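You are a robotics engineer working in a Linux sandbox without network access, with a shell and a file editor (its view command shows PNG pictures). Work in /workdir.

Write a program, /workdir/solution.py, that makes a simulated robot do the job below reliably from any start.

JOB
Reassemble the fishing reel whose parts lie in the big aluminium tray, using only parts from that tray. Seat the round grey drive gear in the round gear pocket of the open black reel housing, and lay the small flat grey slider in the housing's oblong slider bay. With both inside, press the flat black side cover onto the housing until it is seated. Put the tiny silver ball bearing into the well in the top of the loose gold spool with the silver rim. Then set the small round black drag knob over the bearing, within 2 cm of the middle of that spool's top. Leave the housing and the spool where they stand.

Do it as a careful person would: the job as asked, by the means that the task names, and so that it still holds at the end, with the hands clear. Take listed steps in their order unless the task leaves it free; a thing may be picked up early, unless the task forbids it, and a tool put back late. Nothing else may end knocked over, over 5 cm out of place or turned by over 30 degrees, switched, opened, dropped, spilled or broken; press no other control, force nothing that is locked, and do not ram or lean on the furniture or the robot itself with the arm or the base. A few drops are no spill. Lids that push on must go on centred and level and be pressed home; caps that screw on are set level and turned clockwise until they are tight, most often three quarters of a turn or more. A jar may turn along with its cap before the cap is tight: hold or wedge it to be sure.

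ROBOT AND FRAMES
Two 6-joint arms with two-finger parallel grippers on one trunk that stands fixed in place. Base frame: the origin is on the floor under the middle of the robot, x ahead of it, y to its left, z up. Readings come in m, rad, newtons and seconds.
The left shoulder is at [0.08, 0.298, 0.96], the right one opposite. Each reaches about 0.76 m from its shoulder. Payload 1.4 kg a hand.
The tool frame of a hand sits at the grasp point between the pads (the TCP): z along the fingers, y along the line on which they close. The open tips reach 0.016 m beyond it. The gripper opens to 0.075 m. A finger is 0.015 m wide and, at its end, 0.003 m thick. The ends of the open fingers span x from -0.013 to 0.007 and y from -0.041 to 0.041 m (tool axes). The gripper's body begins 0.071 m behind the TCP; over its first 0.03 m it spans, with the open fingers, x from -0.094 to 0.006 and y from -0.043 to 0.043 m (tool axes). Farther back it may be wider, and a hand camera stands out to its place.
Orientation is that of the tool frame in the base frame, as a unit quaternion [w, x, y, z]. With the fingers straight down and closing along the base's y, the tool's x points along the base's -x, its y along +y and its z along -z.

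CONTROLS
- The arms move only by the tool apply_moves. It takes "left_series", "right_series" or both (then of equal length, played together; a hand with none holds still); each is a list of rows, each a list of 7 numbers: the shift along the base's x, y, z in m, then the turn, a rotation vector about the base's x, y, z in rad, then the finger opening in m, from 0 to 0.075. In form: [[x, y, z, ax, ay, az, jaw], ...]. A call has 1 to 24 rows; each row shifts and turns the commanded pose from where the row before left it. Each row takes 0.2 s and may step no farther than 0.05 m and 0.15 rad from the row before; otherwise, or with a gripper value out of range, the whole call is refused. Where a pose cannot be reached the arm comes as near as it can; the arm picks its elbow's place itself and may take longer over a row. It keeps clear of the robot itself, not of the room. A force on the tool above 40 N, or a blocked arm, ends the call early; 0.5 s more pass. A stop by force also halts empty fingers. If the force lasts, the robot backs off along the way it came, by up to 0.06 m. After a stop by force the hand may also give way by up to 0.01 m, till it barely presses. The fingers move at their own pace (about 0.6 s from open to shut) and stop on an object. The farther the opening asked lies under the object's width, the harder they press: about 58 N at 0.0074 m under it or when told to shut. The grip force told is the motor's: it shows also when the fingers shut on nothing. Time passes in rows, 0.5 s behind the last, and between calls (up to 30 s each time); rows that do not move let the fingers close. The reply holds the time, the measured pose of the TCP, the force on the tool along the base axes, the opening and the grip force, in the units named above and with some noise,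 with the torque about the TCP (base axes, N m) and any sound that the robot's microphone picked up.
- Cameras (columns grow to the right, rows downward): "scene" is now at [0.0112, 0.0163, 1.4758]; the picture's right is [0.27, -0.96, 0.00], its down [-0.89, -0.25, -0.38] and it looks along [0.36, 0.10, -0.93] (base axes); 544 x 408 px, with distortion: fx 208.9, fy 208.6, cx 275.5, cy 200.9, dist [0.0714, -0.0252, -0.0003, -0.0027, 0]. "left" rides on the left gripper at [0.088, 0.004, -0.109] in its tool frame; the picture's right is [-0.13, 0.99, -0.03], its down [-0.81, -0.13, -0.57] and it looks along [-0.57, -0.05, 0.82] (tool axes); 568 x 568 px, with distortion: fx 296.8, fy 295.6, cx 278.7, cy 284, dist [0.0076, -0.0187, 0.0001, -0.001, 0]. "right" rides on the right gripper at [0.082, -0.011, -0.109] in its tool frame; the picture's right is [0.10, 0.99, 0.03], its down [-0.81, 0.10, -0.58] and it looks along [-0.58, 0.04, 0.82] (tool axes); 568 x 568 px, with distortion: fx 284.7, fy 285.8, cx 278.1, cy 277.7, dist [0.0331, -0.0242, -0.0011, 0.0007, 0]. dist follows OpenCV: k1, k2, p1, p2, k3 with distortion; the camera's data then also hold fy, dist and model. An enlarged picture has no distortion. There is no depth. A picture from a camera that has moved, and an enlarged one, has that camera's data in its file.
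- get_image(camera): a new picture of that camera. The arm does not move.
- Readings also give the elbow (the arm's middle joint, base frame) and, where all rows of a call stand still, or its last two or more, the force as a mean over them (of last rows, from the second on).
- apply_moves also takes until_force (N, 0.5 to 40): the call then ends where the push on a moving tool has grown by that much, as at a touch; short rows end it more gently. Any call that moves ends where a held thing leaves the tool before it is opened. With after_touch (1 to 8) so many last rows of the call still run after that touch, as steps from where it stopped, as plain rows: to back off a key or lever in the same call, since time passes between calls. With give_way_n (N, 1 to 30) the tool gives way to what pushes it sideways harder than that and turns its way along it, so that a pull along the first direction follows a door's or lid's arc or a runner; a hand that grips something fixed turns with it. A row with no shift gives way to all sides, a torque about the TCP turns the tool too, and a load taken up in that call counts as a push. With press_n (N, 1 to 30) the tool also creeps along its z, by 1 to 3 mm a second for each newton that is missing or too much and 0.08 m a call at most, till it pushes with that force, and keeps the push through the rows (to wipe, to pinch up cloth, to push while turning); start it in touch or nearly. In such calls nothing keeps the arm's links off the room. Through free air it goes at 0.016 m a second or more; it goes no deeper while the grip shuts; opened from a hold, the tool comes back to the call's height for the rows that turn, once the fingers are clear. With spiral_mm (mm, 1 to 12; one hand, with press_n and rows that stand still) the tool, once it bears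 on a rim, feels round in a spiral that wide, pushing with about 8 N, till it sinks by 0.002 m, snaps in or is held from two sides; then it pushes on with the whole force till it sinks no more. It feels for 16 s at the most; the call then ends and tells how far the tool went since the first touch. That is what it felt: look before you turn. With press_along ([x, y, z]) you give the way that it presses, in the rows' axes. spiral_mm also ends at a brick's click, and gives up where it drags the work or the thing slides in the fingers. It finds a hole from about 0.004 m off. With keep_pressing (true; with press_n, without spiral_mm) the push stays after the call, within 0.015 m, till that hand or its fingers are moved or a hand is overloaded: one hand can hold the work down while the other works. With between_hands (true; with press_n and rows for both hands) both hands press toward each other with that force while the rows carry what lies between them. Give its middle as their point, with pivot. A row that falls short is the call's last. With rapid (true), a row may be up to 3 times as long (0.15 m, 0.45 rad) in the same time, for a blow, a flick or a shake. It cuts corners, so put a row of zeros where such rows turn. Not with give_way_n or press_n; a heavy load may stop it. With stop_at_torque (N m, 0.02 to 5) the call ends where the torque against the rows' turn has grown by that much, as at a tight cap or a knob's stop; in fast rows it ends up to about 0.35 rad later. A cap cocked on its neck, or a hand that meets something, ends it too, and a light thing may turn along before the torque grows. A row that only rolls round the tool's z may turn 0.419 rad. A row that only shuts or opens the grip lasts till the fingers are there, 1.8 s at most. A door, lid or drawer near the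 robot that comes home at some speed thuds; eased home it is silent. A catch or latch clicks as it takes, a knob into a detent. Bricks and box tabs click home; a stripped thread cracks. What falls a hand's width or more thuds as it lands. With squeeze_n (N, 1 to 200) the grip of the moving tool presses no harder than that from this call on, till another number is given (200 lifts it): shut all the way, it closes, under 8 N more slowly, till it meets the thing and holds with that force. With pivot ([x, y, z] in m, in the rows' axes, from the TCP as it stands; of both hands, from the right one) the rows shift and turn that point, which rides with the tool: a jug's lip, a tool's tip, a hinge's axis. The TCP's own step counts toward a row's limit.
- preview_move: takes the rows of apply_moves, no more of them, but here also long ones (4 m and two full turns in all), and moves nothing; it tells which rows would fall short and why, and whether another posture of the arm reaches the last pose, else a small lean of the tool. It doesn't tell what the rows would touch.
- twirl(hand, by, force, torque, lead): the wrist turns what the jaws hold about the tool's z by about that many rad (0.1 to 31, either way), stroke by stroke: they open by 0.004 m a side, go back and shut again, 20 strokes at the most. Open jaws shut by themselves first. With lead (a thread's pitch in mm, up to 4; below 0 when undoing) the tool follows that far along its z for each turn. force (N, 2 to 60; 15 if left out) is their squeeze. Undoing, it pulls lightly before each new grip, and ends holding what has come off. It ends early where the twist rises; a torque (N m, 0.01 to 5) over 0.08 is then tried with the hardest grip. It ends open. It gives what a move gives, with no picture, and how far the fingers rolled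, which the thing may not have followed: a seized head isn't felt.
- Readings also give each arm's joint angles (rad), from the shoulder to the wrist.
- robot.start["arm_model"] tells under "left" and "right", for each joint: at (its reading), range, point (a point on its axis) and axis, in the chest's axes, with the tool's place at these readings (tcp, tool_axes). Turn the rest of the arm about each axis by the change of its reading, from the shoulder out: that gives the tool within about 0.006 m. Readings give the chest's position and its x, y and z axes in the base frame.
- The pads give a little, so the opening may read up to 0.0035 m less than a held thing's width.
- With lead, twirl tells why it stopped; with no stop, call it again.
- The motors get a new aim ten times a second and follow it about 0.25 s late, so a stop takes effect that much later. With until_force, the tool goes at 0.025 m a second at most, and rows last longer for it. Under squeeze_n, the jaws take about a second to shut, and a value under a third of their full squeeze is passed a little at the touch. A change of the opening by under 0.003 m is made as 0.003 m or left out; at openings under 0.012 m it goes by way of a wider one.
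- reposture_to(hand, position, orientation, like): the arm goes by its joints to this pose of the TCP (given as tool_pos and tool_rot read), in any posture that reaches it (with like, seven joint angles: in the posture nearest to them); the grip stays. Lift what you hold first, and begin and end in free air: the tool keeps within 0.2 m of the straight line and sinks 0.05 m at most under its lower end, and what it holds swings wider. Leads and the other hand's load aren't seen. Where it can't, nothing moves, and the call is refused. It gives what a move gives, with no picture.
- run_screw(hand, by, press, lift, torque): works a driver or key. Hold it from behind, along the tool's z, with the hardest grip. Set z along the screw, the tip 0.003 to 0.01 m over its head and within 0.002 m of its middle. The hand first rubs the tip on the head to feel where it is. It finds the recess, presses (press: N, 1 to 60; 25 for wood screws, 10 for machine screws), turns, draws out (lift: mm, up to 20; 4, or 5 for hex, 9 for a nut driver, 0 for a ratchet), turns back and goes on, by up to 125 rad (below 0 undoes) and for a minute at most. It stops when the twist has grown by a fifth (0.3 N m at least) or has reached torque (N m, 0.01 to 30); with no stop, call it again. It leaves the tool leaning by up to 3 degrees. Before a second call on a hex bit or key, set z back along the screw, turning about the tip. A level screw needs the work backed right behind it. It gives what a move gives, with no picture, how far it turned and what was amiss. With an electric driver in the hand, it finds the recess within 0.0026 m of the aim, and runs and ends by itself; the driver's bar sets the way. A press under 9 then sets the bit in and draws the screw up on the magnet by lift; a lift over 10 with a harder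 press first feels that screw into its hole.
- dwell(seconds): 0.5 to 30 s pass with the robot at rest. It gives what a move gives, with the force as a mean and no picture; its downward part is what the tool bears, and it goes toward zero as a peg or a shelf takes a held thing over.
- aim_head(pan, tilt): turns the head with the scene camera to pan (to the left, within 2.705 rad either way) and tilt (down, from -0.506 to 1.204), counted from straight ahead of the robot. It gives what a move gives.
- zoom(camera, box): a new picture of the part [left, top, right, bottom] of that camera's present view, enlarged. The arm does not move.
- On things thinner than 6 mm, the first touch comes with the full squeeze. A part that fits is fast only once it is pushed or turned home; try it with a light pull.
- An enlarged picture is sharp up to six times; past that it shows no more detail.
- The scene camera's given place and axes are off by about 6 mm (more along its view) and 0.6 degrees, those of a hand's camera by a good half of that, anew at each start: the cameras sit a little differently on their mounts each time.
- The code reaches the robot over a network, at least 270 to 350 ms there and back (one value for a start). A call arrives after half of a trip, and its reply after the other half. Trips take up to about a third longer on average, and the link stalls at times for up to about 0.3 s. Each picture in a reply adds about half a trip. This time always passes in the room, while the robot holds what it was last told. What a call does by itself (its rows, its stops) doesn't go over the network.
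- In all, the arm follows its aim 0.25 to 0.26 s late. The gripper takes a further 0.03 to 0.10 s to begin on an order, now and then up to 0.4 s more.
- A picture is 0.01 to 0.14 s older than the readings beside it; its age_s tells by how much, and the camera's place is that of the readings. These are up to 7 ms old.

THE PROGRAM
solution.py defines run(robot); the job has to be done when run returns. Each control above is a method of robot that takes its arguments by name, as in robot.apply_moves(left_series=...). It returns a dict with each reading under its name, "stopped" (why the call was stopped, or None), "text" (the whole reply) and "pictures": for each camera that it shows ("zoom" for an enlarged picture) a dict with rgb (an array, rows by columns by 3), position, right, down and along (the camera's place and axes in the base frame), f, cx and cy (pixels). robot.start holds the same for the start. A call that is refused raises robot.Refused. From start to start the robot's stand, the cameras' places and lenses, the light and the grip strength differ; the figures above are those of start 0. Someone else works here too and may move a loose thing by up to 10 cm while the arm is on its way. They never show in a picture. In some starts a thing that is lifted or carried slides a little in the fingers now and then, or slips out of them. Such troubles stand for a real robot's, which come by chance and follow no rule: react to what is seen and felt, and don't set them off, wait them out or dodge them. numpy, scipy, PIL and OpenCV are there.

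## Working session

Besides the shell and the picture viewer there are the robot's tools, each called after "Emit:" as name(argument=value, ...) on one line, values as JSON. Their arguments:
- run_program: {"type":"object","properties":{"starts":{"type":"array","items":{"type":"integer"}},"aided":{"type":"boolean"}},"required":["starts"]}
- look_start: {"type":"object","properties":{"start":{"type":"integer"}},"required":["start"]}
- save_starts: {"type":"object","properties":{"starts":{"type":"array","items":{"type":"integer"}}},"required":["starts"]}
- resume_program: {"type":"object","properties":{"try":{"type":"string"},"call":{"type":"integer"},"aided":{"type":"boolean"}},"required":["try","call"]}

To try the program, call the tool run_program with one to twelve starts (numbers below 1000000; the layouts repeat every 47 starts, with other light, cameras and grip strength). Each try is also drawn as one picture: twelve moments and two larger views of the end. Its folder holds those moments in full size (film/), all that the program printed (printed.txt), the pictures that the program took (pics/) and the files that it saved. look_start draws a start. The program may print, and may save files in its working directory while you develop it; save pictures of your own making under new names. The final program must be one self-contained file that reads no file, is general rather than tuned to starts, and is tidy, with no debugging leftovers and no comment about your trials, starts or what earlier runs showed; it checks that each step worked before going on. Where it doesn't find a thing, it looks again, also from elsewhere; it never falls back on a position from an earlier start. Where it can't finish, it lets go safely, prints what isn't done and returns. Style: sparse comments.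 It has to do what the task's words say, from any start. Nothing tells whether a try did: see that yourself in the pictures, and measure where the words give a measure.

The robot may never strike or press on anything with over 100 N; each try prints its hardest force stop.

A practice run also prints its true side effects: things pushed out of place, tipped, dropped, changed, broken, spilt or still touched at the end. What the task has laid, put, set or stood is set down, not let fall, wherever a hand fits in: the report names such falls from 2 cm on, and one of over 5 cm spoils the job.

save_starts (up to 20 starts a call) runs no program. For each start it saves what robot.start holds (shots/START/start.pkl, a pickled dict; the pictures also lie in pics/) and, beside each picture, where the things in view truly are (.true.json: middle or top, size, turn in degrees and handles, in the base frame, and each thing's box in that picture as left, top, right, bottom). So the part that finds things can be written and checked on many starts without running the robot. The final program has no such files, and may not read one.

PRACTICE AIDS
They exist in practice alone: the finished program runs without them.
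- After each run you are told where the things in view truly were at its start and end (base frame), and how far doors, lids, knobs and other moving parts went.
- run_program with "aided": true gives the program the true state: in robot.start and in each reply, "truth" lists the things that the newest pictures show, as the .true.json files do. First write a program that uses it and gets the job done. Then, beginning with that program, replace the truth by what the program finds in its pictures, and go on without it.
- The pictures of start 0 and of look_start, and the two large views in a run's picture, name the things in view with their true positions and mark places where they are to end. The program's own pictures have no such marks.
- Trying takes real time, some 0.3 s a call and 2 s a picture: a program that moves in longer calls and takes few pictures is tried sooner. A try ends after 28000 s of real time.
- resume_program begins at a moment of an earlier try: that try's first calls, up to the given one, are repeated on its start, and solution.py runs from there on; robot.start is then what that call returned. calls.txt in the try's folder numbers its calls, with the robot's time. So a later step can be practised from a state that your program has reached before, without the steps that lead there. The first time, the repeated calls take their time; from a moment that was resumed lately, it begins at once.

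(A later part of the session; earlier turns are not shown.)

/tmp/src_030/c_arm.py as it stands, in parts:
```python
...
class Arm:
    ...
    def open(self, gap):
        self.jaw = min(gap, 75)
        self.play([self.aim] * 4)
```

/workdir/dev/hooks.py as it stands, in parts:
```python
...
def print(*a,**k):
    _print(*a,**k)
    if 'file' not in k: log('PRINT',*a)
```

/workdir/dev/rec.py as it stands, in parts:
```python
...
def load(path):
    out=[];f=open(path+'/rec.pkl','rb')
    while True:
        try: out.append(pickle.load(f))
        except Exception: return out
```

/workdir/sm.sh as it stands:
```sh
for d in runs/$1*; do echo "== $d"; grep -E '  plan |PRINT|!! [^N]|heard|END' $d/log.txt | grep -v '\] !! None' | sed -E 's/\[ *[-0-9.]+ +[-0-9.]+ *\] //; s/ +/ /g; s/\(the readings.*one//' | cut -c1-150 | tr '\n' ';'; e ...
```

Emit:
run_program(starts=[13,14,15,17,18,19,20,22,23,24,25,27], aided=true)

```text
start 13: the program ran to its end; ended at 445 s after 190 calls; force stops 0; side effects: none; picture: runs/032_start13/film.png
truly, at the start (base frame, m): main drive gear middle [0.519, -0.163, 0.763], turned -73.0 degrees; gear pocket top [0.513, -0.002, 0.757], turned -121.0 degrees; oscillation slider middle [0.521, -0.05, 0.759], turned -107.0 degrees; slider bay top [0.523, 0.012, 0.762], turned -121.0 degrees; open reel housing middle [0.49, -0.005, 0.764], turned -121.0 degrees; large ball bearing middle [0.333, -0.056, 0.757], turned -83.0 degrees; gold spool well top [0.359, 0.068, 0.778], turned -95.0 degrees; loose drag knob middle [0.41, -0.013, 0.76], turned 39.0 degrees; gold spool middle [0.359, 0.068, 0.771], turned -95.0 degrees; reel side cover middle [0.359, -0.008, 0.759], turned -95.0 degrees; folded used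 tissue middle [0.44, 0.056, 0.757], its own corners [[0.437, 0.089, 0.755], [0.434, 0.088, 0.756], [0.434, 0.088, 0.756], [0.437, 0.088, 0.757]], 29% lying open; green handled pliers handle middle [0.336, -0.411, 0.758], turned to 0.0 degrees (shut 0.0, open 32.0); green handled pliers middle [0.347, -0.402, 0.758], turned 171.0 degrees; aluminium work tray middle [0.419, -0.062, 0.765], turned -95.0 degrees; greasy tissue shred middle [0.389, -0.077, 0.758], turned -177.0 degrees; greasy tissue shred middle [0.328, -0.092, 0.758], turned -134.0 degrees
truly, at the end (base frame, m): main drive gear middle [0.51, -0.004, 0.766], turned -43.0 degrees; gear pocket top [0.51, -0.004, 0.757], turned -122.0 degrees; oscillation slider middle [0.521, 0.012, 0.767], turned -122.0 degrees; slider bay top [0.521, 0.011, 0.762], turned -122.0 degrees; open reel housing middle [0.487, -0.007, 0.764], turned -122.0 degrees; large ball bearing middle [0.359, 0.069, 0.78], turned -68.0 degrees; gold spool well top [0.359, 0.068, 0.778], turned -95.0 degrees; loose drag knob middle [0.359, 0.068, 0.792], turned 44.0 degrees; gold spool middle [0.359, 0.068, 0.771], turned -95.0 degrees; stubby screwdriver middle [0.374, -0.303, 0.764], turned -180.0 degrees; green handled pliers middle [0.347, -0.402, 0.758], turned 171.0 degrees; green handled pliers handle middle [0.336, -0.411, 0.758], turned to 0.0 degrees (shut 0.0, open 32.0); small blue pliers middle [0.388, -0.374, 0.757], turned 163.0 degrees; small blue pliers handle middle [0.377, -0.381, 0.757], turned to 0.0 degrees (shut 0.0, open 32.0); bottle cap middle [0.559, -0.376, 0.96], turned -95.0 degrees; sandpaper strip middle [0.305, -0.204, 0.755], turned -69.0 degrees
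truly, parts that move: green handled pliers handle turns from 0 (shut) to 32 (open) degrees: 0 at the start, 0 to 0 on the way, 0 at the end; small blue pliers handle turns from 0 (shut) to 32 (open) degrees: 0 at the start, 0 to 0 on the way, 0 at the end; blue banded reel crank turns from 0 (shut) to 360 (open) degrees: 0 at the start, 0 to 0 on the way, 0 at the end; multitool handle turns from 42 (shut) to 0 (open) degrees: 0 at the start, 0 to 0 on the way, 0 at the end
The reel is assembled.

start 14: the program ran to its end; ended at 431 s after 197 calls; force stops 0; side effects: none; picture: runs/032_start14/film.png
truly, at the start (base frame, m): main drive gear middle [0.517, -0.07, 0.764], turned 24.0 degrees; gear pocket top [0.491, 0.088, 0.758], turned -114.0 degrees; oscillation slider middle [0.505, 0.042, 0.76], turned -100.0 degrees; slider bay top [0.499, 0.104, 0.763], turned -114.0 degrees; open reel housing middle [0.468, 0.082, 0.765], turned -114.0 degrees; large ball bearing middle [0.323, 0.01, 0.758], turned -55.0 degrees; gold spool well top [0.329, 0.139, 0.779], turned -88.0 degrees; loose drag knob middle [0.39, 0.065, 0.761], turned -46.0 degrees; gold spool middle [0.329, 0.139, 0.772], turned -88.0 degrees; fresh tissue middle [0.495, -0.49, 0.792], its own corners [[0.546, -0.437, 0.794], [0.425, -0.466, 0.796], [0.443, -0.542, 0.781], [0.565, -0.513, 0.783]], 100% lying open; striped tissue pack middle [0.492, -0.459, 0.771]; folded used tissue middle [0.411, 0.137, 0.758], its own corners [[0.404, 0.169, 0.756], [0.401, 0.168, 0.757], [0.401, 0.168, 0.757], [0.404, 0.169, 0.758]], 29% lying open; green handled pliers handle middle [0.366, -0.34, 0.759], turned to 0.0 degrees (shut 0.0, open 32.0); green handled pliers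 middle [0.376, -0.329, 0.759], turned 178.0 degrees; claw hammer middle [0.455, -0.371, 0.765], turned -155.0 degrees; yellow lined reel crank middle [0.487, 0.232, 0.767], turned to 0.0 degrees (shut 0.0, open 360.0)
truly, at the end (base frame, m): main drive gear middle [0.489, 0.086, 0.767], turned 71.0 degrees; gear pocket top [0.489, 0.086, 0.758], turned -113.0 degrees; oscillation slider middle [0.499, 0.103, 0.768], turned -113.0 degrees; slider bay top [0.497, 0.102, 0.763], turned -113.0 degrees; open reel housing middle [0.466, 0.08, 0.765], turned -113.0 degrees; large ball bearing middle [0.329, 0.141, 0.781], turned -38.0 degrees; gold spool well top [0.329, 0.14, 0.779], turned -87.0 degrees; loose drag knob middle [0.33, 0.139, 0.793], turned -41.0 degrees; gold spool middle [0.329, 0.14, 0.772], turned -87.0 degrees; green handled pliers middle [0.376, -0.329, 0.759], turned 178.0 degrees; green handled pliers handle middle [0.366, -0.34, 0.759], turned to 0.0 degrees (shut 0.0, open 32.0); small blue pliers handle middle [0.403, -0.304, 0.758], turned to 0.0 degrees (shut 0.0, open 32.0); small blue pliers middle [0.413, -0.296, 0.758], turned 170.0 degrees; stubby screwdriver middle [0.391, -0.227, 0.765], turned -172.0 degrees; bottle cap middle [0.583, -0.277, 0.961], turned -88.0 degrees; claw hammer middle [0.455, -0.371, 0.765], turned -155.0 degrees
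truly, parts that move: green handled pliers handle turns from 0 (shut) to 32 (open) degrees: 0 at the start, 0 to 0 on the way, 0 at the end; yellow lined reel crank turns from 0 (shut) to 360 (open) degrees: 0 at the start, 0 to 0 on the way, 0 at the end; small blue pliers handle turns from 0 (shut) to 32 (open) degrees: 0 at the start, 0 to 0 on the way, 0 at the end; blue banded reel crank turns from 0 (shut) to 360 (open) degrees: 0 at the start, 0 to 0 on the way, 0 at the end; multitool handle turns from 42 (shut) to 0 (open) degrees: 0 at the start, 0 to 0 on the way, 0 at the end
The reel is assembled.

start 15: the program ran to its end; ended at 430 s after 196 calls; force stops 0; side effects: none; picture: runs/032_start15/film.png
truly, at the start (base frame, m): main drive gear middle [0.487, -0.076, 0.761], turned -110.0 degrees; gear pocket top [0.474, 0.083, 0.755], turned -118.0 degrees; oscillation slider middle [0.488, 0.026, 0.756], turned 111.0 degrees; slider bay top [0.483, 0.099, 0.76], turned -118.0 degrees; open reel housing middle [0.451, 0.079, 0.761], turned -118.0 degrees; large ball bearing middle [0.298, 0.022, 0.754], turned 99.0 degrees; gold spool well top [0.317, 0.147, 0.775], turned -92.0 degrees; loose drag knob middle [0.372, 0.069, 0.757], turned -112.0 degrees; gold spool middle [0.317, 0.147, 0.768], turned -92.0 degrees; fresh tissue middle [0.432, -0.494, 0.789], its own corners [[0.487, -0.444, 0.79], [0.364, -0.464, 0.792], [0.376, -0.541, 0.777], [0.499, -0.522, 0.78]], 100% lying open; striped tissue pack middle [0.431, -0.463, 0.768]; folded used tissue middle [0.398, 0.138, 0.755], its own corners [[0.393, 0.171, 0.753], [0.391, 0.171, 0.753], [0.39, 0.17, 0.753], [0.393, 0.17, 0.754]], 29% lying open; claw hammer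 middle [0.401, -0.372, 0.761], turned -160.0 degrees; yellow lined reel crank middle [0.481, 0.227, 0.763], turned to 0.0 degrees (shut 0.0, open 360.0); green handled pliers handle middle [0.315, -0.333, 0.755], turned to 0.0 degrees (shut 0.0, open 32.0); reel side cover middle [0.32, 0.071, 0.757], turned -92.0 degrees
truly, at the end (base frame, m): main drive gear middle [0.475, 0.083, 0.763], turned -55.0 degrees; gear pocket top [0.474, 0.083, 0.755], turned -117.0 degrees; oscillation slider middle [0.485, 0.099, 0.764], turned 65.0 degrees; slider bay top [0.484, 0.099, 0.76], turned -117.0 degrees; open reel housing middle [0.451, 0.079, 0.761], turned -117.0 degrees; large ball bearing middle [0.317, 0.147, 0.777], turned 117.0 degrees; gold spool well top [0.317, 0.147, 0.775], turned -92.0 degrees; loose drag knob middle [0.316, 0.147, 0.789], turned -105.0 degrees; gold spool middle [0.317, 0.147, 0.768], turned -92.0 degrees; bottle cap middle [0.536, -0.287, 0.957], turned -92.0 degrees; green handled pliers handle middle [0.315, -0.333, 0.755], turned to 0.0 degrees (shut 0.0, open 32.0); green handled pliers middle [0.326, -0.323, 0.755], turned 173.0 degrees; small blue pliers handle middle [0.355, -0.301, 0.754], turned to 0.0 degrees (shut 0.0, open 32.0); small blue pliers middle [0.366, -0.293, 0.754], turned 166.0 degrees; stubby screwdriver middle [0.338, -0.23, 0.762], turned -174.0 degrees; claw hammer middle [0.401, -0.372, 0.761], turned -160.0 degrees
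truly, parts that move: yellow lined reel crank turns from 0 (shut) to 360 (open) degrees: 0 at the start, 0 to 0 on the way, 0 at the end; green handled pliers handle turns from 0 (shut) to 32 (open) degrees: 0 at the start, 0 to 0 on the way, 0 at the end; small blue pliers handle turns from 0 (shut) to 32 (open) degrees: 0 at the start, 0 to 0 on the way, 0 at the end; blue banded reel crank turns from 0 (shut) to 360 (open) degrees: 0 at the start, 0 to 0 on the way, 0 at the end
The reel is assembled.

start 17: the program ran to its end; ended at 427 s after 185 calls; force stops 0; side effects: none; picture: runs/032_start17/film.png
truly, at the start (base frame, m): main drive gear middle [0.484, -0.144, 0.768], turned -95.0 degrees; gear pocket top [0.481, 0.016, 0.762], turned -122.0 degrees; oscillation slider middle [0.488, -0.031, 0.763], turned -108.0 degrees; slider bay top [0.492, 0.031, 0.767], turned -122.0 degrees; open reel housing middle [0.458, 0.014, 0.768], turned -122.0 degrees; large ball bearing middle [0.301, -0.034, 0.761], turned -91.0 degrees; gold spool well top [0.328, 0.09, 0.782], turned -96.0 degrees; loose drag knob middle [0.378, 0.008, 0.764], turned -112.0 degrees; gold spool middle [0.328, 0.09, 0.775], turned -96.0 degrees; long bamboo skewer middle [0.353, -0.13, 0.761], turned -158.0 degrees; red screwdriver middle [0.355, -0.129, 0.766], turned 176.0 degrees; sandpaper strip middle [0.301, -0.145, 0.759], turned -169.0 degrees; amber screwdriver middle [0.435, -0.102, 0.765], turned -90.0 degrees; sandpaper strip middle [0.42, -0.145, 0.759], turned -122.0 degrees; sandpaper strip middle [0.29, -0.154, 0.76], turned -107.0 degrees; sandpaper strip middle [0.292, -0.137, 0.76], turned -60.0 degrees
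truly, at the end (base frame, m): main drive gear middle [0.479, 0.015, 0.77], turned -48.0 degrees; gear pocket top [0.48, 0.015, 0.762], turned -123.0 degrees; oscillation slider middle [0.491, 0.029, 0.771], turned -123.0 degrees; slider bay top [0.49, 0.029, 0.767], turned -123.0 degrees; open reel housing middle [0.456, 0.012, 0.768], turned -123.0 degrees; large ball bearing middle [0.33, 0.093, 0.784], turned -75.0 degrees; gold spool well top [0.33, 0.091, 0.782], turned -96.0 degrees; loose drag knob middle [0.33, 0.092, 0.796], turned -107.0 degrees; gold spool middle [0.33, 0.091, 0.775], turned -96.0 degrees; bottle cap middle [0.52, -0.358, 0.964], turned -96.0 degrees; green handled pliers middle [0.294, -0.379, 0.762], turned 167.0 degrees; stubby screwdriver middle [0.321, -0.268, 0.769], turned -166.0 degrees; small blue pliers middle [0.35, -0.353, 0.761], turned 162.0 degrees; small blue pliers handle middle [0.338, -0.36, 0.761], turned to 0.0 degrees (shut 0.0, open 32.0); green handled pliers handle middle [0.283, -0.388, 0.762], turned to 0.0 degrees (shut 0.0, open 32.0); green degreaser bottle middle [0.52, -0.358, 0.862], turned -96.0 degrees
truly, parts that move: green handled pliers handle turns from 0 (shut) to 32 (open) degrees: 0 at the start, 0 to 0 on the way, 0 at the end; small blue pliers handle turns from 0 (shut) to 32 (open) degrees: 0 at the start, 0 to 0 on the way, 0 at the end; blue banded reel crank turns from 0 (shut) to 360 (open) degrees: 0 at the start, 0 to 0 on the way, 0 at the end; multitool handle turns from 42 (shut) to 0 (open) degrees: 0 at the start, 0 to 0 on the way, 0 at the end
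The reel is assembled.

start 18: the program ran to its end; ended at 409 s after 178 calls; force stops 0; side effects: none; picture: runs/032_start18/film.png
truly, at the start (base frame, m): main drive gear middle [0.53, -0.072, 0.765], turned 35.0 degrees; gear pocket top [0.496, 0.085, 0.759], turned -111.0 degrees; oscillation slider middle [0.513, 0.039, 0.76], turned 135.0 degrees; slider bay top [0.503, 0.101, 0.764], turned -111.0 degrees; open reel housing middle [0.473, 0.078, 0.765], turned -111.0 degrees; large ball bearing middle [0.335, -0.002, 0.758], turned 75.0 degrees; gold spool well top [0.331, 0.127, 0.779], turned -84.0 degrees; loose drag knob middle [0.396, 0.057, 0.761], turned -61.0 degrees; gold spool middle [0.331, 0.127, 0.772], turned -85.0 degrees; green handled pliers handle middle [0.394, -0.349, 0.759], turned to 0.0 degrees (shut 0.0, open 32.0); green handled pliers middle [0.403, -0.337, 0.759], turned -179.0 degrees; reel side cover middle [0.345, 0.052, 0.761], turned -85.0 degrees; folded used tissue middle [0.414, 0.129, 0.759], its own corners [[0.404, 0.161, 0.757], [0.402, 0.16, 0.757], [0.401, 0.16, 0.757], [0.404, 0.161, 0.758]], 29% lying open; small blue pliers handle middle [0.429, -0.312, 0.758], turned to 0.0 degrees (shut 0.0, open 32.0); small blue pliers middle [0.439, -0.303, 0.758], turned 173.0 degrees; stubby screwdriver middle [0.383, -0.245, 0.766], turned 171.0 degrees
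truly, at the end (base frame, m): main drive gear middle [0.495, 0.083, 0.767], turned 66.0 degrees; gear pocket top [0.495, 0.084, 0.759], turned -111.0 degrees; oscillation slider middle [0.503, 0.101, 0.768], turned 69.0 degrees; slider bay top [0.502, 0.1, 0.764], turned -111.0 degrees; open reel housing middle [0.472, 0.077, 0.765], turned -111.0 degrees; large ball bearing middle [0.331, 0.129, 0.781], turned 89.0 degrees; gold spool well top [0.331, 0.127, 0.779], turned -84.0 degrees; loose drag knob middle [0.332, 0.127, 0.793], turned -60.0 degrees; gold spool middle [0.331, 0.127, 0.772], turned -85.0 degrees; green handled pliers middle [0.403, -0.337, 0.759], turned -179.0 degrees; green handled pliers handle middle [0.394, -0.349, 0.759], turned to 0.0 degrees (shut 0.0, open 32.0); stubby screwdriver middle [0.383, -0.245, 0.766], turned 171.0 degrees; small blue pliers handle middle [0.429, -0.312, 0.758], turned to 0.0 degrees (shut 0.0, open 32.0); small blue pliers middle [0.439, -0.303, 0.758], turned 173.0 degrees; sandpaper strip middle [0.327, -0.151, 0.757], turned -58.0 degrees; claw hammer middle [0.484, -0.376, 0.765], turned -152.0 degrees
truly, parts that move: green handled pliers handle turns from 0 (shut) to 32 (open) degrees: 0 at the start, 0 to 0 on the way, 0 at the end; small blue pliers handle turns from 0 (shut) to 32 (open) degrees: 0 at the start, 0 to 0 on the way, 0 at the end; yellow lined reel crank turns from 0 (shut) to 360 (open) degrees: 0 at the start, 0 to 0 on the way, 0 at the end; blue banded reel crank turns from 0 (shut) to 360 (open) degrees: 0 at the start, 0 to 0 on the way, 0 at the end
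The reel is assembled.

start 19: the program ran to its end; ended at 414 s after 188 calls; force stops 0; side effects: none; picture: runs/032_start19/film.png
truly, at the start (base frame, m): main drive gear middle [0.525, -0.119, 0.776], turned -31.0 degrees; gear pocket top [0.519, 0.042, 0.77], turned -121.0 degrees; oscillation slider middle [0.527, -0.006, 0.771], turned -107.0 degrees; slider bay top [0.529, 0.057, 0.775], turned -121.0 degrees; open reel housing middle [0.496, 0.039, 0.776], turned -121.0 degrees; large ball bearing middle [0.349, -0.013, 0.769], turned -96.0 degrees; gold spool well top [0.365, 0.113, 0.79], turned -95.0 degrees; loose drag knob middle [0.417, 0.032, 0.772], turned 32.0 degrees; gold spool middle [0.365, 0.113, 0.783], turned -95.0 degrees; sandpaper strip middle [0.322, -0.156, 0.768], turned -124.0 degrees; sandpaper strip middle [0.326, -0.142, 0.768], turned -168.0 degrees; sandpaper strip middle [0.33, -0.132, 0.768], turned -106.0 degrees; red screwdriver middle [0.396, -0.105, 0.774], turned 177.0 degrees; sandpaper strip middle [0.311, -0.16, 0.768], turned -69.0 degrees; sandpaper strip middle [0.314, -0.153, 0.767], turned -63.0 degrees; sandpaper strip middle [0.342, -0.123, 0.767], turned -168.0 degrees
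truly, at the end (base frame, m): main drive gear middle [0.517, 0.039, 0.778], turned 16.0 degrees; gear pocket top [0.517, 0.039, 0.77], turned -119.0 degrees; oscillation slider middle [0.528, 0.055, 0.779], turned -120.0 degrees; slider bay top [0.527, 0.054, 0.775], turned -119.0 degrees; open reel housing middle [0.494, 0.036, 0.776], turned -119.0 degrees; large ball bearing middle [0.366, 0.115, 0.792], turned -80.0 degrees; gold spool well top [0.367, 0.115, 0.79], turned -95.0 degrees; loose drag knob middle [0.367, 0.113, 0.804], turned 36.0 degrees; gold spool middle [0.367, 0.115, 0.783], turned -95.0 degrees; green handled pliers middle [0.352, -0.357, 0.77], turned 171.0 degrees; green handled pliers handle middle [0.341, -0.367, 0.77], turned to 0.0 degrees (shut 0.0, open 32.0); stubby screwdriver middle [0.367, -0.262, 0.777], turned 174.0 degrees; small blue pliers handle middle [0.382, -0.336, 0.769], turned to 0.0 degrees (shut 0.0, open 32.0); small blue pliers middle [0.393, -0.329, 0.769], turned 163.0 degrees; bottle cap middle [0.564, -0.332, 0.972], turned -95.0 degrees; claw hammer middle [0.425, -0.409, 0.776], turned -163.0 degrees
truly, parts that move: green handled pliers handle turns from 0 (shut) to 32 (open) degrees: 0 at the start, 0 to 0 on the way, 0 at the end; small blue pliers handle turns from 0 (shut) to 32 (open) degrees: 0 at the start, 0 to 0 on the way, 0 at the end; blue banded reel crank turns from 0 (shut) to 360 (open) degrees: 0 at the start, 0 to 0 on the way, 0 at the end; multitool handle turns from 42 (shut) to 0 (open) degrees: 0 at the start, 0 to 0 on the way, 0 at the end
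The reel is assembled.

start 20: the program ran to its end; ended at 418 s after 181 calls; force stops 0; side effects: none; picture: runs/032_start20/film.png
truly, at the start (base frame, m): main drive gear middle [0.487, -0.049, 0.766], turned -53.0 degrees; gear pocket top [0.468, 0.111, 0.76], turned -116.0 degrees; oscillation slider middle [0.487, 0.05, 0.761], turned -80.0 degrees; slider bay top [0.477, 0.126, 0.765], turned -116.0 degrees; open reel housing middle [0.445, 0.106, 0.766], turned -116.0 degrees; large ball bearing middle [0.302, 0.045, 0.759], turned -83.0 degrees; gold spool well top [0.309, 0.169, 0.78], turned -90.0 degrees; loose drag knob middle [0.367, 0.093, 0.762], turned -160.0 degrees; gold spool middle [0.309, 0.169, 0.773], turned -90.0 degrees; fresh tissue middle [0.445, -0.467, 0.793], its own corners [[0.499, -0.416, 0.795], [0.376, -0.44, 0.797], [0.391, -0.517, 0.782], [0.514, -0.493, 0.784]], 100% lying open; striped tissue pack middle [0.444, -0.436, 0.772]; claw hammer middle [0.411, -0.346, 0.766], turned -158.0 degrees; green handled pliers handle middle [0.324, -0.311, 0.76], turned to 0.0 degrees (shut 0.0, open 32.0); green handled pliers middle [0.334, -0.3, 0.76], turned 175.0 degrees; folded used tissue middle [0.391, 0.163, 0.759], its own corners [[0.385, 0.196, 0.757], [0.382, 0.195, 0.758], [0.382, 0.195, 0.758], [0.385, 0.195, 0.759]], 29% lying open; yellow lined reel crank middle [0.471, 0.254, 0.768], turned to 0.0 degrees (shut 0.0, open 360.0)
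truly, at the end (base frame, m): main drive gear middle [0.467, 0.108, 0.768], turned -7.0 degrees; gear pocket top [0.467, 0.108, 0.76], turned -115.0 degrees; oscillation slider middle [0.476, 0.125, 0.769], turned -115.0 degrees; slider bay top [0.475, 0.123, 0.765], turned -115.0 degrees; open reel housing middle [0.444, 0.102, 0.766], turned -115.0 degrees; large ball bearing middle [0.308, 0.17, 0.782], turned -64.0 degrees; gold spool well top [0.309, 0.169, 0.78], turned -90.0 degrees; loose drag knob middle [0.311, 0.168, 0.794], turned -152.0 degrees; gold spool middle [0.309, 0.169, 0.773], turned -90.0 degrees; green handled pliers handle middle [0.324, -0.311, 0.76], turned to 0.0 degrees (shut 0.0, open 32.0); green handled pliers middle [0.334, -0.3, 0.76], turned 175.0 degrees; bottle cap middle [0.543, -0.258, 0.962], turned -90.0 degrees; small blue pliers handle middle [0.362, -0.277, 0.759], turned to 0.0 degrees (shut 0.0, open 32.0); small blue pliers middle [0.373, -0.269, 0.759], turned 168.0 degrees; claw hammer middle [0.411, -0.346, 0.766], turned -158.0 degrees; stubby screwdriver middle [0.353, -0.199, 0.766], turned -175.0 degrees
truly, parts that move: green handled pliers handle turns from 0 (shut) to 32 (open) degrees: 0 at the start, 0 to 0 on the way, 0 at the end; yellow lined reel crank turns from 0 (shut) to 360 (open) degrees: 0 at the start, 0 to 0 on the way, 0 at the end; small blue pliers handle turns from 0 (shut) to 32 (open) degrees: 0 at the start, 0 to 0 on the way, 0 at the end; blue banded reel crank turns from 0 (shut) to 360 (open) degrees: 0 at the start, 0 to 0 on the way, 0 at the end; multitool handle turns from 42 (shut) to 0 (open) degrees: 0 at the start, 0 to 0 on the way, 0 at the end
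The reel is assembled.

start 22: the program ran to its end; ended at 626 s after 268 calls; force stops 0; side effects: none; picture: runs/032_start22/film.png
truly, at the start (base frame, m): main drive gear middle [0.486, -0.131, 0.777], turned -150.0 degrees; gear pocket top [0.473, 0.029, 0.771], turned -118.0 degrees; oscillation slider middle [0.49, -0.033, 0.773], turned 121.0 degrees; slider bay top [0.482, 0.044, 0.776], turned -118.0 degrees; open reel housing middle [0.45, 0.025, 0.778], turned -118.0 degrees; large ball bearing middle [0.301, -0.03, 0.771], turned 70.0 degrees; gold spool well top [0.316, 0.092, 0.792], turned -92.0 degrees; loose drag knob middle [0.371, 0.014, 0.774], turned 21.0 degrees; gold spool middle [0.316, 0.092, 0.785], turned -92.0 degrees; green handled pliers handle middle [0.305, -0.397, 0.772], turned to 0.0 degrees (shut 0.0, open 32.0); green handled pliers middle [0.315, -0.387, 0.772], turned 177.0 degrees; folded used tissue middle [0.397, 0.083, 0.771], its own corners [[0.392, 0.116, 0.769], [0.39, 0.116, 0.77], [0.389, 0.115, 0.77], [0.392, 0.116, 0.771]], 29% lying open; reel side cover middle [0.319, 0.016, 0.773], turned -92.0 degrees; small blue pliers handle middle [0.355, -0.356, 0.771], turned to 0.0 degrees (shut 0.0, open 32.0); small blue pliers middle [0.366, -0.348, 0.771], turned 166.0 degrees; claw hammer middle [0.402, -0.426, 0.778], turned -160.0 degrees
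truly, at the end (base frame, m): main drive gear middle [0.47, 0.027, 0.78], turned -117.0 degrees; gear pocket top [0.47, 0.027, 0.771], turned -118.0 degrees; oscillation slider middle [0.482, 0.042, 0.781], turned 65.0 degrees; slider bay top [0.479, 0.042, 0.776], turned -118.0 degrees; open reel housing middle [0.447, 0.023, 0.778], turned -118.0 degrees; large ball bearing middle [0.317, 0.093, 0.794], turned 77.0 degrees; gold spool well top [0.316, 0.093, 0.792], turned -92.0 degrees; loose drag knob middle [0.318, 0.093, 0.806], turned 10.0 degrees; gold spool middle [0.316, 0.093, 0.785], turned -92.0 degrees; stubby screwdriver middle [0.336, -0.284, 0.778], turned -175.0 degrees; green handled pliers middle [0.315, -0.387, 0.772], turned 177.0 degrees; bottle cap middle [0.537, -0.342, 0.974], turned -92.0 degrees; green handled pliers handle middle [0.305, -0.397, 0.772], turned to 0.0 degrees (shut 0.0, open 32.0); small blue pliers handle middle [0.355, -0.356, 0.771], turned to 0.0 degrees (shut 0.0, open 32.0); small blue pliers middle [0.366, -0.348, 0.771], turned 166.0 degrees; claw hammer middle [0.402, -0.426, 0.778], turned -160.0 degrees
truly, parts that move: green handled pliers handle turns from 0 (shut) to 32 (open) degrees: 0 at the start, 0 to 0 on the way, 0 at the end; small blue pliers handle turns from 0 (shut) to 32 (open) degrees: 0 at the start, 0 to 0 on the way, 0 at the end; blue banded reel crank turns from 0 (shut) to 360 (open) degrees: 0 at the start, 0 to 0 on the way, 0 at the end
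Setback: the slider is not where it was expected.
Setback: the fingers are stuck in the spool.
The reel is assembled.

start 23: the program ran to its end; ended at 411 s after 178 calls; force stops 0; side effects: none; picture: runs/032_start23/film.png
truly, at the start (base frame, m): main drive gear middle [0.511, -0.136, 0.768], turned -123.0 degrees; gear pocket top [0.497, 0.024, 0.762], turned -118.0 degrees; oscillation slider middle [0.508, -0.024, 0.763], turned 112.0 degrees; slider bay top [0.507, 0.039, 0.767], turned -118.0 degrees; open reel housing middle [0.474, 0.02, 0.768], turned -118.0 degrees; large ball bearing middle [0.331, -0.038, 0.761], turned 117.0 degrees; gold spool well top [0.34, 0.087, 0.782], turned -92.0 degrees; loose drag knob middle [0.395, 0.009, 0.764], turned 47.0 degrees; gold spool middle [0.34, 0.087, 0.775], turned -92.0 degrees; red screwdriver middle [0.381, -0.129, 0.765], turned 180.0 degrees; sandpaper strip middle [0.328, -0.149, 0.759], turned -165.0 degrees; long bamboo skewer middle [0.379, -0.13, 0.761], turned -154.0 degrees; sandpaper strip middle [0.317, -0.159, 0.76], turned -103.0 degrees; sandpaper strip middle [0.319, -0.142, 0.76], turned -56.0 degrees; sandpaper strip middle [0.313, -0.17, 0.76], turned -165.0 degrees; sandpaper strip middle [0.31, -0.184, 0.76], turned -121.0 degrees
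truly, at the end (base frame, m): main drive gear middle [0.493, 0.02, 0.77], turned -91.0 degrees; gear pocket top [0.494, 0.02, 0.762], turned -119.0 degrees; oscillation slider middle [0.505, 0.036, 0.771], turned 62.0 degrees; slider bay top [0.503, 0.036, 0.767], turned -119.0 degrees; open reel housing middle [0.47, 0.016, 0.768], turned -119.0 degrees; large ball bearing middle [0.34, 0.089, 0.784], turned 130.0 degrees; gold spool well top [0.342, 0.089, 0.782], turned -93.0 degrees; loose drag knob middle [0.343, 0.088, 0.796], turned 51.0 degrees; gold spool middle [0.342, 0.089, 0.775], turned -93.0 degrees; green handled pliers middle [0.35, -0.383, 0.762], turned 173.0 degrees; stubby screwdriver middle [0.354, -0.269, 0.768], turned -173.0 degrees; green handled pliers handle middle [0.34, -0.393, 0.762], turned to 0.0 degrees (shut 0.0, open 32.0); small blue pliers handle middle [0.379, -0.361, 0.761], turned to 0.0 degrees (shut 0.0, open 32.0); small blue pliers middle [0.39, -0.353, 0.761], turned 166.0 degrees; bottle cap middle [0.561, -0.347, 0.964], turned -92.0 degrees; sandpaper strip middle [0.299, -0.188, 0.76], turned -66.0 degrees
truly, parts that move: green handled pliers handle turns from 0 (shut) to 32 (open) degrees: 0 at the start, 0 to 0 on the way, 0 at the end; small blue pliers handle turns from 0 (shut) to 32 (open) degrees: 0 at the start, 0 to 0 on the way, 0 at the end; blue banded reel crank turns from 0 (shut) to 360 (open) degrees: 0 at the start, 0 to 0 on the way, 0 at the end
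The reel is assembled.

start 24: the program ran to its end; ended at 414 s after 177 calls; force stops 0; side effects: none; picture: runs/032_start24/film.png
truly, at the start (base frame, m): main drive gear middle [0.551, -0.05, 0.774], turned 37.0 degrees; gear pocket top [0.518, 0.108, 0.768], turned -111.0 degrees; oscillation slider middle [0.534, 0.061, 0.77], turned 119.0 degrees; slider bay top [0.525, 0.124, 0.773], turned -111.0 degrees; open reel housing middle [0.495, 0.101, 0.774], turned -111.0 degrees; large ball bearing middle [0.351, 0.023, 0.768], turned -65.0 degrees; gold spool well top [0.354, 0.151, 0.789], turned -85.0 degrees; loose drag knob middle [0.418, 0.083, 0.771], turned -17.0 degrees; gold spool middle [0.354, 0.151, 0.782], turned -85.0 degrees; green handled pliers handle middle [0.408, -0.338, 0.768], turned to 0.0 degrees (shut 0.0, open 32.0); green handled pliers middle [0.415, -0.325, 0.768], turned -171.0 degrees; reel side cover middle [0.367, 0.076, 0.77], turned -85.0 degrees; small blue pliers handle middle [0.447, -0.289, 0.767], turned to 0.0 degrees (shut 0.0, open 32.0); small blue pliers middle [0.458, -0.279, 0.767], turned 173.0 degrees; folded used tissue middle [0.436, 0.152, 0.768], its own corners [[0.427, 0.184, 0.766], [0.424, 0.184, 0.766], [0.424, 0.183, 0.767], [0.427, 0.184, 0.767]], 29% lying open; stubby screwdriver middle [0.432, -0.212, 0.775], turned -170.0 degrees
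truly, at the end (base frame, m): main drive gear middle [0.517, 0.105, 0.777], turned 67.0 degrees; gear pocket top [0.517, 0.105, 0.768], turned -112.0 degrees; oscillation slider middle [0.527, 0.12, 0.777], turned 70.0 degrees; slider bay top [0.525, 0.121, 0.773], turned -112.0 degrees; open reel housing middle [0.495, 0.098, 0.774], turned -112.0 degrees; large ball bearing middle [0.352, 0.152, 0.791], turned -49.0 degrees; gold spool well top [0.354, 0.151, 0.789], turned -85.0 degrees; loose drag knob middle [0.353, 0.151, 0.803], turned -13.0 degrees; gold spool middle [0.354, 0.151, 0.782], turned -85.0 degrees; green handled pliers middle [0.415, -0.325, 0.768], turned -171.0 degrees; green handled pliers handle middle [0.408, -0.338, 0.768], turned to 0.0 degrees (shut 0.0, open 32.0); small blue pliers handle middle [0.447, -0.289, 0.767], turned to 0.0 degrees (shut 0.0, open 32.0); stubby screwdriver middle [0.432, -0.212, 0.775], turned -170.0 degrees; small blue pliers middle [0.458, -0.279, 0.767], turned 173.0 degrees; yellow lined reel crank middle [0.507, 0.251, 0.777], turned to 0.0 degrees (shut 0.0, open 360.0); claw hammer middle [0.503, -0.353, 0.774], turned -153.0 degrees
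truly, parts that move: green handled pliers handle turns from 0 (shut) to 32 (open) degrees: 0 at the start, 0 to 0 on the way, 0 at the end; small blue pliers handle turns from 0 (shut) to 32 (open) degrees: 0 at the start, 0 to 0 on the way, 0 at the end; yellow lined reel crank turns from 0 (shut) to 360 (open) degrees: 0 at the start, 0 to 0 on the way, 0 at the end; blue banded reel crank turns from 0 (shut) to 360 (open) degrees: 0 at the start, 0 to 0 on the way, 0 at the end
The reel is assembled.

start 25: the program ran to its end; ended at 420 s after 178 calls; force stops 0; side effects: none; picture: runs/032_start25/film.png
truly, at the start (base frame, m): main drive gear middle [0.487, -0.084, 0.764], turned 151.0 degrees; gear pocket top [0.48, 0.076, 0.758], turned -120.0 degrees; oscillation slider middle [0.495, 0.024, 0.76], turned 107.0 degrees; slider bay top [0.491, 0.091, 0.763], turned -120.0 degrees; open reel housing middle [0.457, 0.073, 0.764], turned -120.0 degrees; large ball bearing middle [0.308, 0.019, 0.758], turned -106.0 degrees; gold spool well top [0.326, 0.146, 0.779], turned -94.0 degrees; loose drag knob middle [0.378, 0.068, 0.761], turned -124.0 degrees; gold spool middle [0.326, 0.146, 0.772], turned -94.0 degrees; fresh tissue middle [0.415, -0.499, 0.792], its own corners [[0.472, -0.452, 0.794], [0.348, -0.466, 0.795], [0.358, -0.544, 0.781], [0.481, -0.53, 0.783]], 100% lying open; striped tissue pack middle [0.416, -0.468, 0.771]; claw hammer middle [0.389, -0.376, 0.764], turned -162.0 degrees; reel side cover middle [0.326, 0.07, 0.76], turned -94.0 degrees; green handled pliers handle middle [0.305, -0.334, 0.758], turned to 0.0 degrees (shut 0.0, open 32.0); folded used tissue middle [0.407, 0.134, 0.758],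 its own corners [[0.404, 0.167, 0.756], [0.401, 0.167, 0.756], [0.401, 0.166, 0.757], [0.404, 0.166, 0.757]], 29% lying open; bottle cap middle [0.528, -0.297, 0.96], turned -94.0 degrees
truly, at the end (base frame, m): main drive gear middle [0.48, 0.072, 0.767], turned -152.0 degrees; gear pocket top [0.48, 0.072, 0.758], turned -119.0 degrees; oscillation slider middle [0.492, 0.088, 0.767], turned 58.0 degrees; slider bay top [0.49, 0.088, 0.763], turned -119.0 degrees; open reel housing middle [0.457, 0.069, 0.764], turned -119.0 degrees; large ball bearing middle [0.326, 0.147, 0.781], turned -87.0 degrees; gold spool well top [0.326, 0.146, 0.779], turned -94.0 degrees; loose drag knob middle [0.327, 0.146, 0.793], turned -118.0 degrees; gold spool middle [0.326, 0.146, 0.772], turned -95.0 degrees; bottle cap middle [0.528, -0.297, 0.96], turned -94.0 degrees; green handled pliers handle middle [0.305, -0.334, 0.758], turned to 0.0 degrees (shut 0.0, open 32.0); green handled pliers middle [0.316, -0.324, 0.758], turned 171.0 degrees; small blue pliers handle middle [0.346, -0.303, 0.758], turned to 0.0 degrees (shut 0.0, open 32.0); small blue pliers middle [0.357, -0.296, 0.757], turned 163.0 degrees; stubby screwdriver middle [0.326, -0.232, 0.765], turned 170.0 degrees; claw hammer middle [0.389, -0.376, 0.764], turned -162.0 degrees
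truly, parts that move: green handled pliers handle turns from 0 (shut) to 32 (open) degrees: 0 at the start, 0 to 0 on the way, 0 at the end; small blue pliers handle turns from 0 (shut) to 32 (open) degrees: 0 at the start, 0 to 0 on the way, 0 at the end; blue banded reel crank turns from 0 (shut) to 360 (open) degrees: 0 at the start, 0 to 0 on the way, 0 at the end
The reel is assembled.

start 27: the program ran to its end; ended at 488 s after 212 calls; force stops 0; side effects: none; picture: runs/032_start27/film.png
truly, at the start (base frame, m): main drive gear middle [0.482, -0.146, 0.78], turned -40.0 degrees; gear pocket top [0.477, 0.014, 0.774], turned -121.0 degrees; oscillation slider middle [0.49, -0.048, 0.776], turned -102.0 degrees; slider bay top [0.487, 0.029, 0.779], turned -121.0 degrees; open reel housing middle [0.453, 0.011, 0.78], turned -121.0 degrees; large ball bearing middle [0.301, -0.044, 0.774], turned -95.0 degrees; gold spool well top [0.323, 0.085, 0.795], turned -95.0 degrees; loose drag knob middle [0.374, 0.004, 0.777], turned 131.0 degrees; gold spool middle [0.323, 0.085, 0.788], turned -95.0 degrees; folded used tissue middle [0.404, 0.072, 0.774], its own corners [[0.4, 0.105, 0.772], [0.398, 0.105, 0.772], [0.397, 0.105, 0.773], [0.4, 0.105, 0.773]], 29% lying open; reel side cover middle [0.322, 0.009, 0.776], turned -95.0 degrees; green handled pliers handle middle [0.299, -0.395, 0.774], turned to 0.0 degrees (shut 0.0, open 32.0); yellow lined reel crank middle [0.49, 0.157, 0.783], turned to 0.0 degrees (shut 0.0, open 360.0); green handled pliers middle [0.31, -0.385, 0.774], turned 171.0 degrees; medium flat screwdriver bit middle [0.487, 0.111, 0.775], turned 134.0 degrees; large cross screwdriver bit middle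 [0.492, 0.085, 0.775], turned 179.0 degrees
truly, at the end (base frame, m): main drive gear middle [0.476, 0.01, 0.783], turned 1.0 degrees; gear pocket top [0.476, 0.009, 0.774], turned -119.0 degrees; oscillation slider middle [0.489, 0.02, 0.783], turned -122.0 degrees; slider bay top [0.486, 0.025, 0.779], turned -119.0 degrees; open reel housing middle [0.453, 0.006, 0.78], turned -119.0 degrees; large ball bearing middle [0.324, 0.086, 0.797], turned -86.0 degrees; gold spool well top [0.323, 0.085, 0.795], turned -95.0 degrees; loose drag knob middle [0.324, 0.086, 0.809], turned 137.0 degrees; gold spool middle [0.323, 0.085, 0.788], turned -95.0 degrees; bottle cap middle [0.522, -0.359, 0.976], turned -95.0 degrees; stubby screwdriver middle [0.316, -0.276, 0.781], turned -151.0 degrees; green handled pliers middle [0.31, -0.385, 0.774], turned 171.0 degrees; small blue pliers middle [0.351, -0.357, 0.773], turned 163.0 degrees; small blue pliers handle middle [0.34, -0.364, 0.774], turned to 0.0 degrees (shut 0.0, open 32.0); green handled pliers handle middle [0.299, -0.395, 0.774], turned to 0.0 degrees (shut 0.0, open 32.0); old toothbrush middle [0.405, -0.368, 0.781], turned -166.0 degrees
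truly, parts that move: green handled pliers handle turns from 0 (shut) to 32 (open) degrees: 0 at the start, 0 to 0 on the way, 0 at the end; yellow lined reel crank turns from 0 (shut) to 360 (open) degrees: 0 at the start, 0 to 0 on the way, 0 at the end; small blue pliers handle turns from 0 (shut) to 32 (open) degrees: 0 at the start, 0 to 0 on the way, 0 at the end; blue banded reel crank turns from 0 (shut) to 360 (open) degrees: 0 at the start, 0 to 0 on the way, 0 at the end; multitool handle turns from 42 (shut) to 0 (open) degrees: 0 at the start, 0 to 0 on the way, 0 at the end
The reel is assembled.
```

```bash
cd /workdir; sh sm.sh 032 | cut -c1-900; python3 - <<'E'
import json,glob
f=glob.glob('shots/0/pics/*scene*.true.json')[0]
d=json.load(open(f))
d=d if isinstance(d,list) else d.get('things',d)
for t in d:
    s=json.dumps(t if not isinstance(d,dict) else {t:d[t]})
    if any(k in s for k in ('slider','pocket','well','drive gear','bearing','side cover')): print(s[:300])
E
```

```text
== runs/032_start13
[8] plan 3.7 right housing [24. 1.2 32.8];[46] plan 4.3 left housing [ 28. -16.6 -30.5];[83] plan 2.3 left housing [ 20. -4.5 -30.5];[127] press [-0.3 -0.5 -1.7 -0.3 0.2 -0. ] [-2.3 -0.8 17.2] ['heard: snap'];[133] plan 0.0 left spool [ 8. -52.2 -37.4];[162] plan 0.0 left spool [ 8. -41.5 -37.4];[190] PRINT The reel is assembled.;[190] END t=999;
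== runs/032_start14
[8] plan 3.9 right housing [24. -3.8 41.7];[44] plan 2.5 left housing [ 24. -9.8 -23.6];[77] plan 0.6 left housing [ 8. 1.6 -24.4];[130] press [-0.5 0.5 -1.4 0.1 -0. 0. ] [ 0.6 -0.5 12.8] ['heard: snap'];[136] plan 0.0 left spool [ 4. -47.8 -30.8];[164] plan 0.0 left spool [ 4. -35.6 -30.9];[197] PRINT The reel is assembled.;[197] END t=984;
== runs/032_start15
[8] plan 2.9 right housing [20. -3.3 41.8];[52] plan 2.3 left housing [ 20. 20.6 -28.8];[82] plan 0.4 left housing [ 4. -1.8 -28.1];[130] press [-0. -0.3 -1.7 0.1 0.2 -0. ] [-1.6 0.6 13. ] ['heard: snap'];[136] plan 0.0 left spool [ 4. -50.7 -31.8];[165] plan 0.0 left spool [ 4. -37.5 -31.9];[196] PRINT The reel is assembled.;[196] END t=925;
== runs/032_start17
[8] plan 3.9 right housing [ 24. -10.9 36.1];[45] plan 2.5 left housing [ 24. -16.3 -32.5];[76] plan 1.0 left housing [ 12. -5. -32.2];[119] press [-0.4 0.6 -1.7 -0.1 0.3 0. ] [-0.2 -0.3 15.4] ['heard: snap'];[125] plan 0.0 left spool [ 4. -54.2 -38. ];[158] plan 0.0 left spool [ 8. -42.4 -38. ];[185] PRINT The reel is assembled.;[185] END t=991;
== runs/032_start18
[8] plan 3.7 right housing [24. 11.4 41.9];[45] plan 4.5 left housing [ 24. 46.4 -19.8];[74] plan 0.6 left housing [ 8. 6.2 -19.9];[110] press [-0.4 0.4 -1.5 0.1 0.1 0. ] [ 0.1 0.4 11.5] ['heard: snap'];[116] plan 0.0 left spool [ 4. -47.2 -32. ];[144] plan 0.0 left spool [ 8. -35.5 -32.2];[178] PRINT The reel is assembled.;[178] END t=920;
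== runs/032_start19
[8] plan 3.9 right housing [24. -8.7 36.8];[49] plan 2.8 left housing [ 24. -17.3 -30.8];[79] plan 1.5 left housing [ 16. -4.9 -30.9];[120] press [-0.5 -0. -1.8 0.1 0.1 -0.1] [-0.8 0.9 19.5] ['heard: snap'];[126] plan 0.0 left spool [ 8. -47.6 -31.6];[155] plan 0.0 left spool [ 8. -37.1 -31.7];[188] PRINT The reel is assembled.;[188] END t=994;
== runs/032_start20
[8] plan 3.9 right housing [24. -0.1 44.9];[45] plan 4.9 left housing [ 32. 10.7 -25.9];[72] plan 0.4 left housing [ 4. 0.3 -25.8];[110] press [ 0. 0.2 -1.8 0.1 0.2 -0. ] [-2.5 2.4 13.4] ['heard: snap'];[116] plan 0.0 left spool [ 8. -45.7 -27. ];[148] plan 0.0 left spool [ 8. -33.3 -26.9];[181] PRINT The reel is assembled.;[181] END t=1137;
== runs/032_start22
[8] plan 3.7 right housing [24. 5.4 37.7];[51] plan 6.8 right housing [ 32. 31.3 -28.3];[70] PRINT Setback: the slider is not where it was expected.;[83] plan 6.7 right housing [ 32. 33.3 -28.4];[111] plan 1.2 left housing [ 8. -1.9 -28.4];[166] press [-0.5 -0.1 -1.9 0.1 0.2 -0. ] [-4.2 1.9 17.3] ['heard: snap'];[172] plan 0.0 right spool [ 8. 48.7 57.2];[200] PRINT Setback: the fingers are stuck in the spool.;[210] plan 0.0 right spool [ 8. 48.7 57.2];[240] plan 0.1 left spool [ 4. -27.8 -39.2];[268] PRINT The reel is assembled.;[268] END t=1613;
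== runs/032_start23
[8] plan 3.7 right housing [24. 5.1 36.4];[45] plan 5.7 left housing [ 28. 21.5 -28.6];[74] plan 1.5 left housing [ 16. -2.1 -28.8];[117] press [-0.6 0.3 -1.5 0.2 0.2 -0. ] [-3.4 3.8 13.3] ['heard: snap'];[123] plan 0.0 left spool [ 8. -50.2 -36. ];[150] plan 0.0 left spool [ 8. -40. -36.1];[178] PRINT The reel is assembled.;[178] END t=963;
== runs/032_start24
[8] plan 4.7 right housing [24. 11.4 41. ];[45] plan 3.5 left housing [ 20. 29. -20.8];[72] plan 0.7 left housing [ 12. 5.2 -21.1];[113] press [-0.4 0.1 -1.5 0.1 0.2 -0. ] [-1. 0.5 14.8] ['heard: snap'];[119] plan 0.0 left spool [ 4. -43.9 -27. ];[150] plan 0.0 left spool [ 8. -31.4 -27. ];[177] PRINT The reel is assembled.;[177] END t=1110;
== runs/032_start25
[8] plan 3.9 right housing [24. -3.2 42. ];[48] plan 3.0 left housing [ 24. 16.9 -30.1];[76] plan 0.4 left housing [ 8. -4.6 -30.5];[115] press [-0. 0.1 -1.2 -0.1 0.2 -0. ] [-2.6 1.5 9.7] ['heard: snap'];[121] plan 0.0 left spool [ 4. -49.5 -30.7];[151] plan 0.0 left spool [ 4. -36.9 -30.8];[178] PRINT The reel is assembled.;[178] END t=1059;
== runs/032_start27
[8] plan 3.8 right housing [24. 3.5 35.8];[44] plan 4.6 left housing [ 32. -13.5 -31.3];[79] plan 2.2 left housing [ 12. -4.8 -31. ];[150] press [-0.7 -0.7 -1.6 -0. 0.2 -0.1] [-4.4 4.3 6.1] ['heard: snap'];[156] plan 0.0 right spool [ 8. 47.4 56.1];[183] plan 0.0 left spool [ 8. -44.3 -40.5];[212] PRINT The reel is assembled.;[212] END t=1155;
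{"name": "main drive gear", "centre": [0.505, -0.013, 0.774], "size": [0.027, 0.027, 0.017], "yaw": 64.0, "tilt": 0, "foot_top_z": [0.765, 0.782], "box": [312, 158, 319, 164]}
{"name": "gear pocket", "top": [0.474, 0.145, 0.768], "size": [0.028, 0.028], "yaw": -111.0}
{"name": "oscillation slider", "centre": [0.489, 0.099, 0.769], "size": [0.022, 0.027, 0.008], "yaw": -97.0, "tilt": 0, "foot_top_z": [0.765, 0.773], "box": [284, 155, 290, 161]}
{"name": "slider bay", "top": [0.481, 0.161, 0.773], "size": [0.027, 0.031], "yaw": -111.0}
{"name": "large ball bearing", "centre": [0.312, 0.066, 0.767], "size": [0.011, 0.011, 0.004], "yaw": -108.0, "tilt": 0, "foot_top_z": [0.765, 0.769]}
{"name": "gold spool well", "top": [0.31, 0.19, 0.788], "size": [0.024, 0.024], "yaw": -85.0}
```

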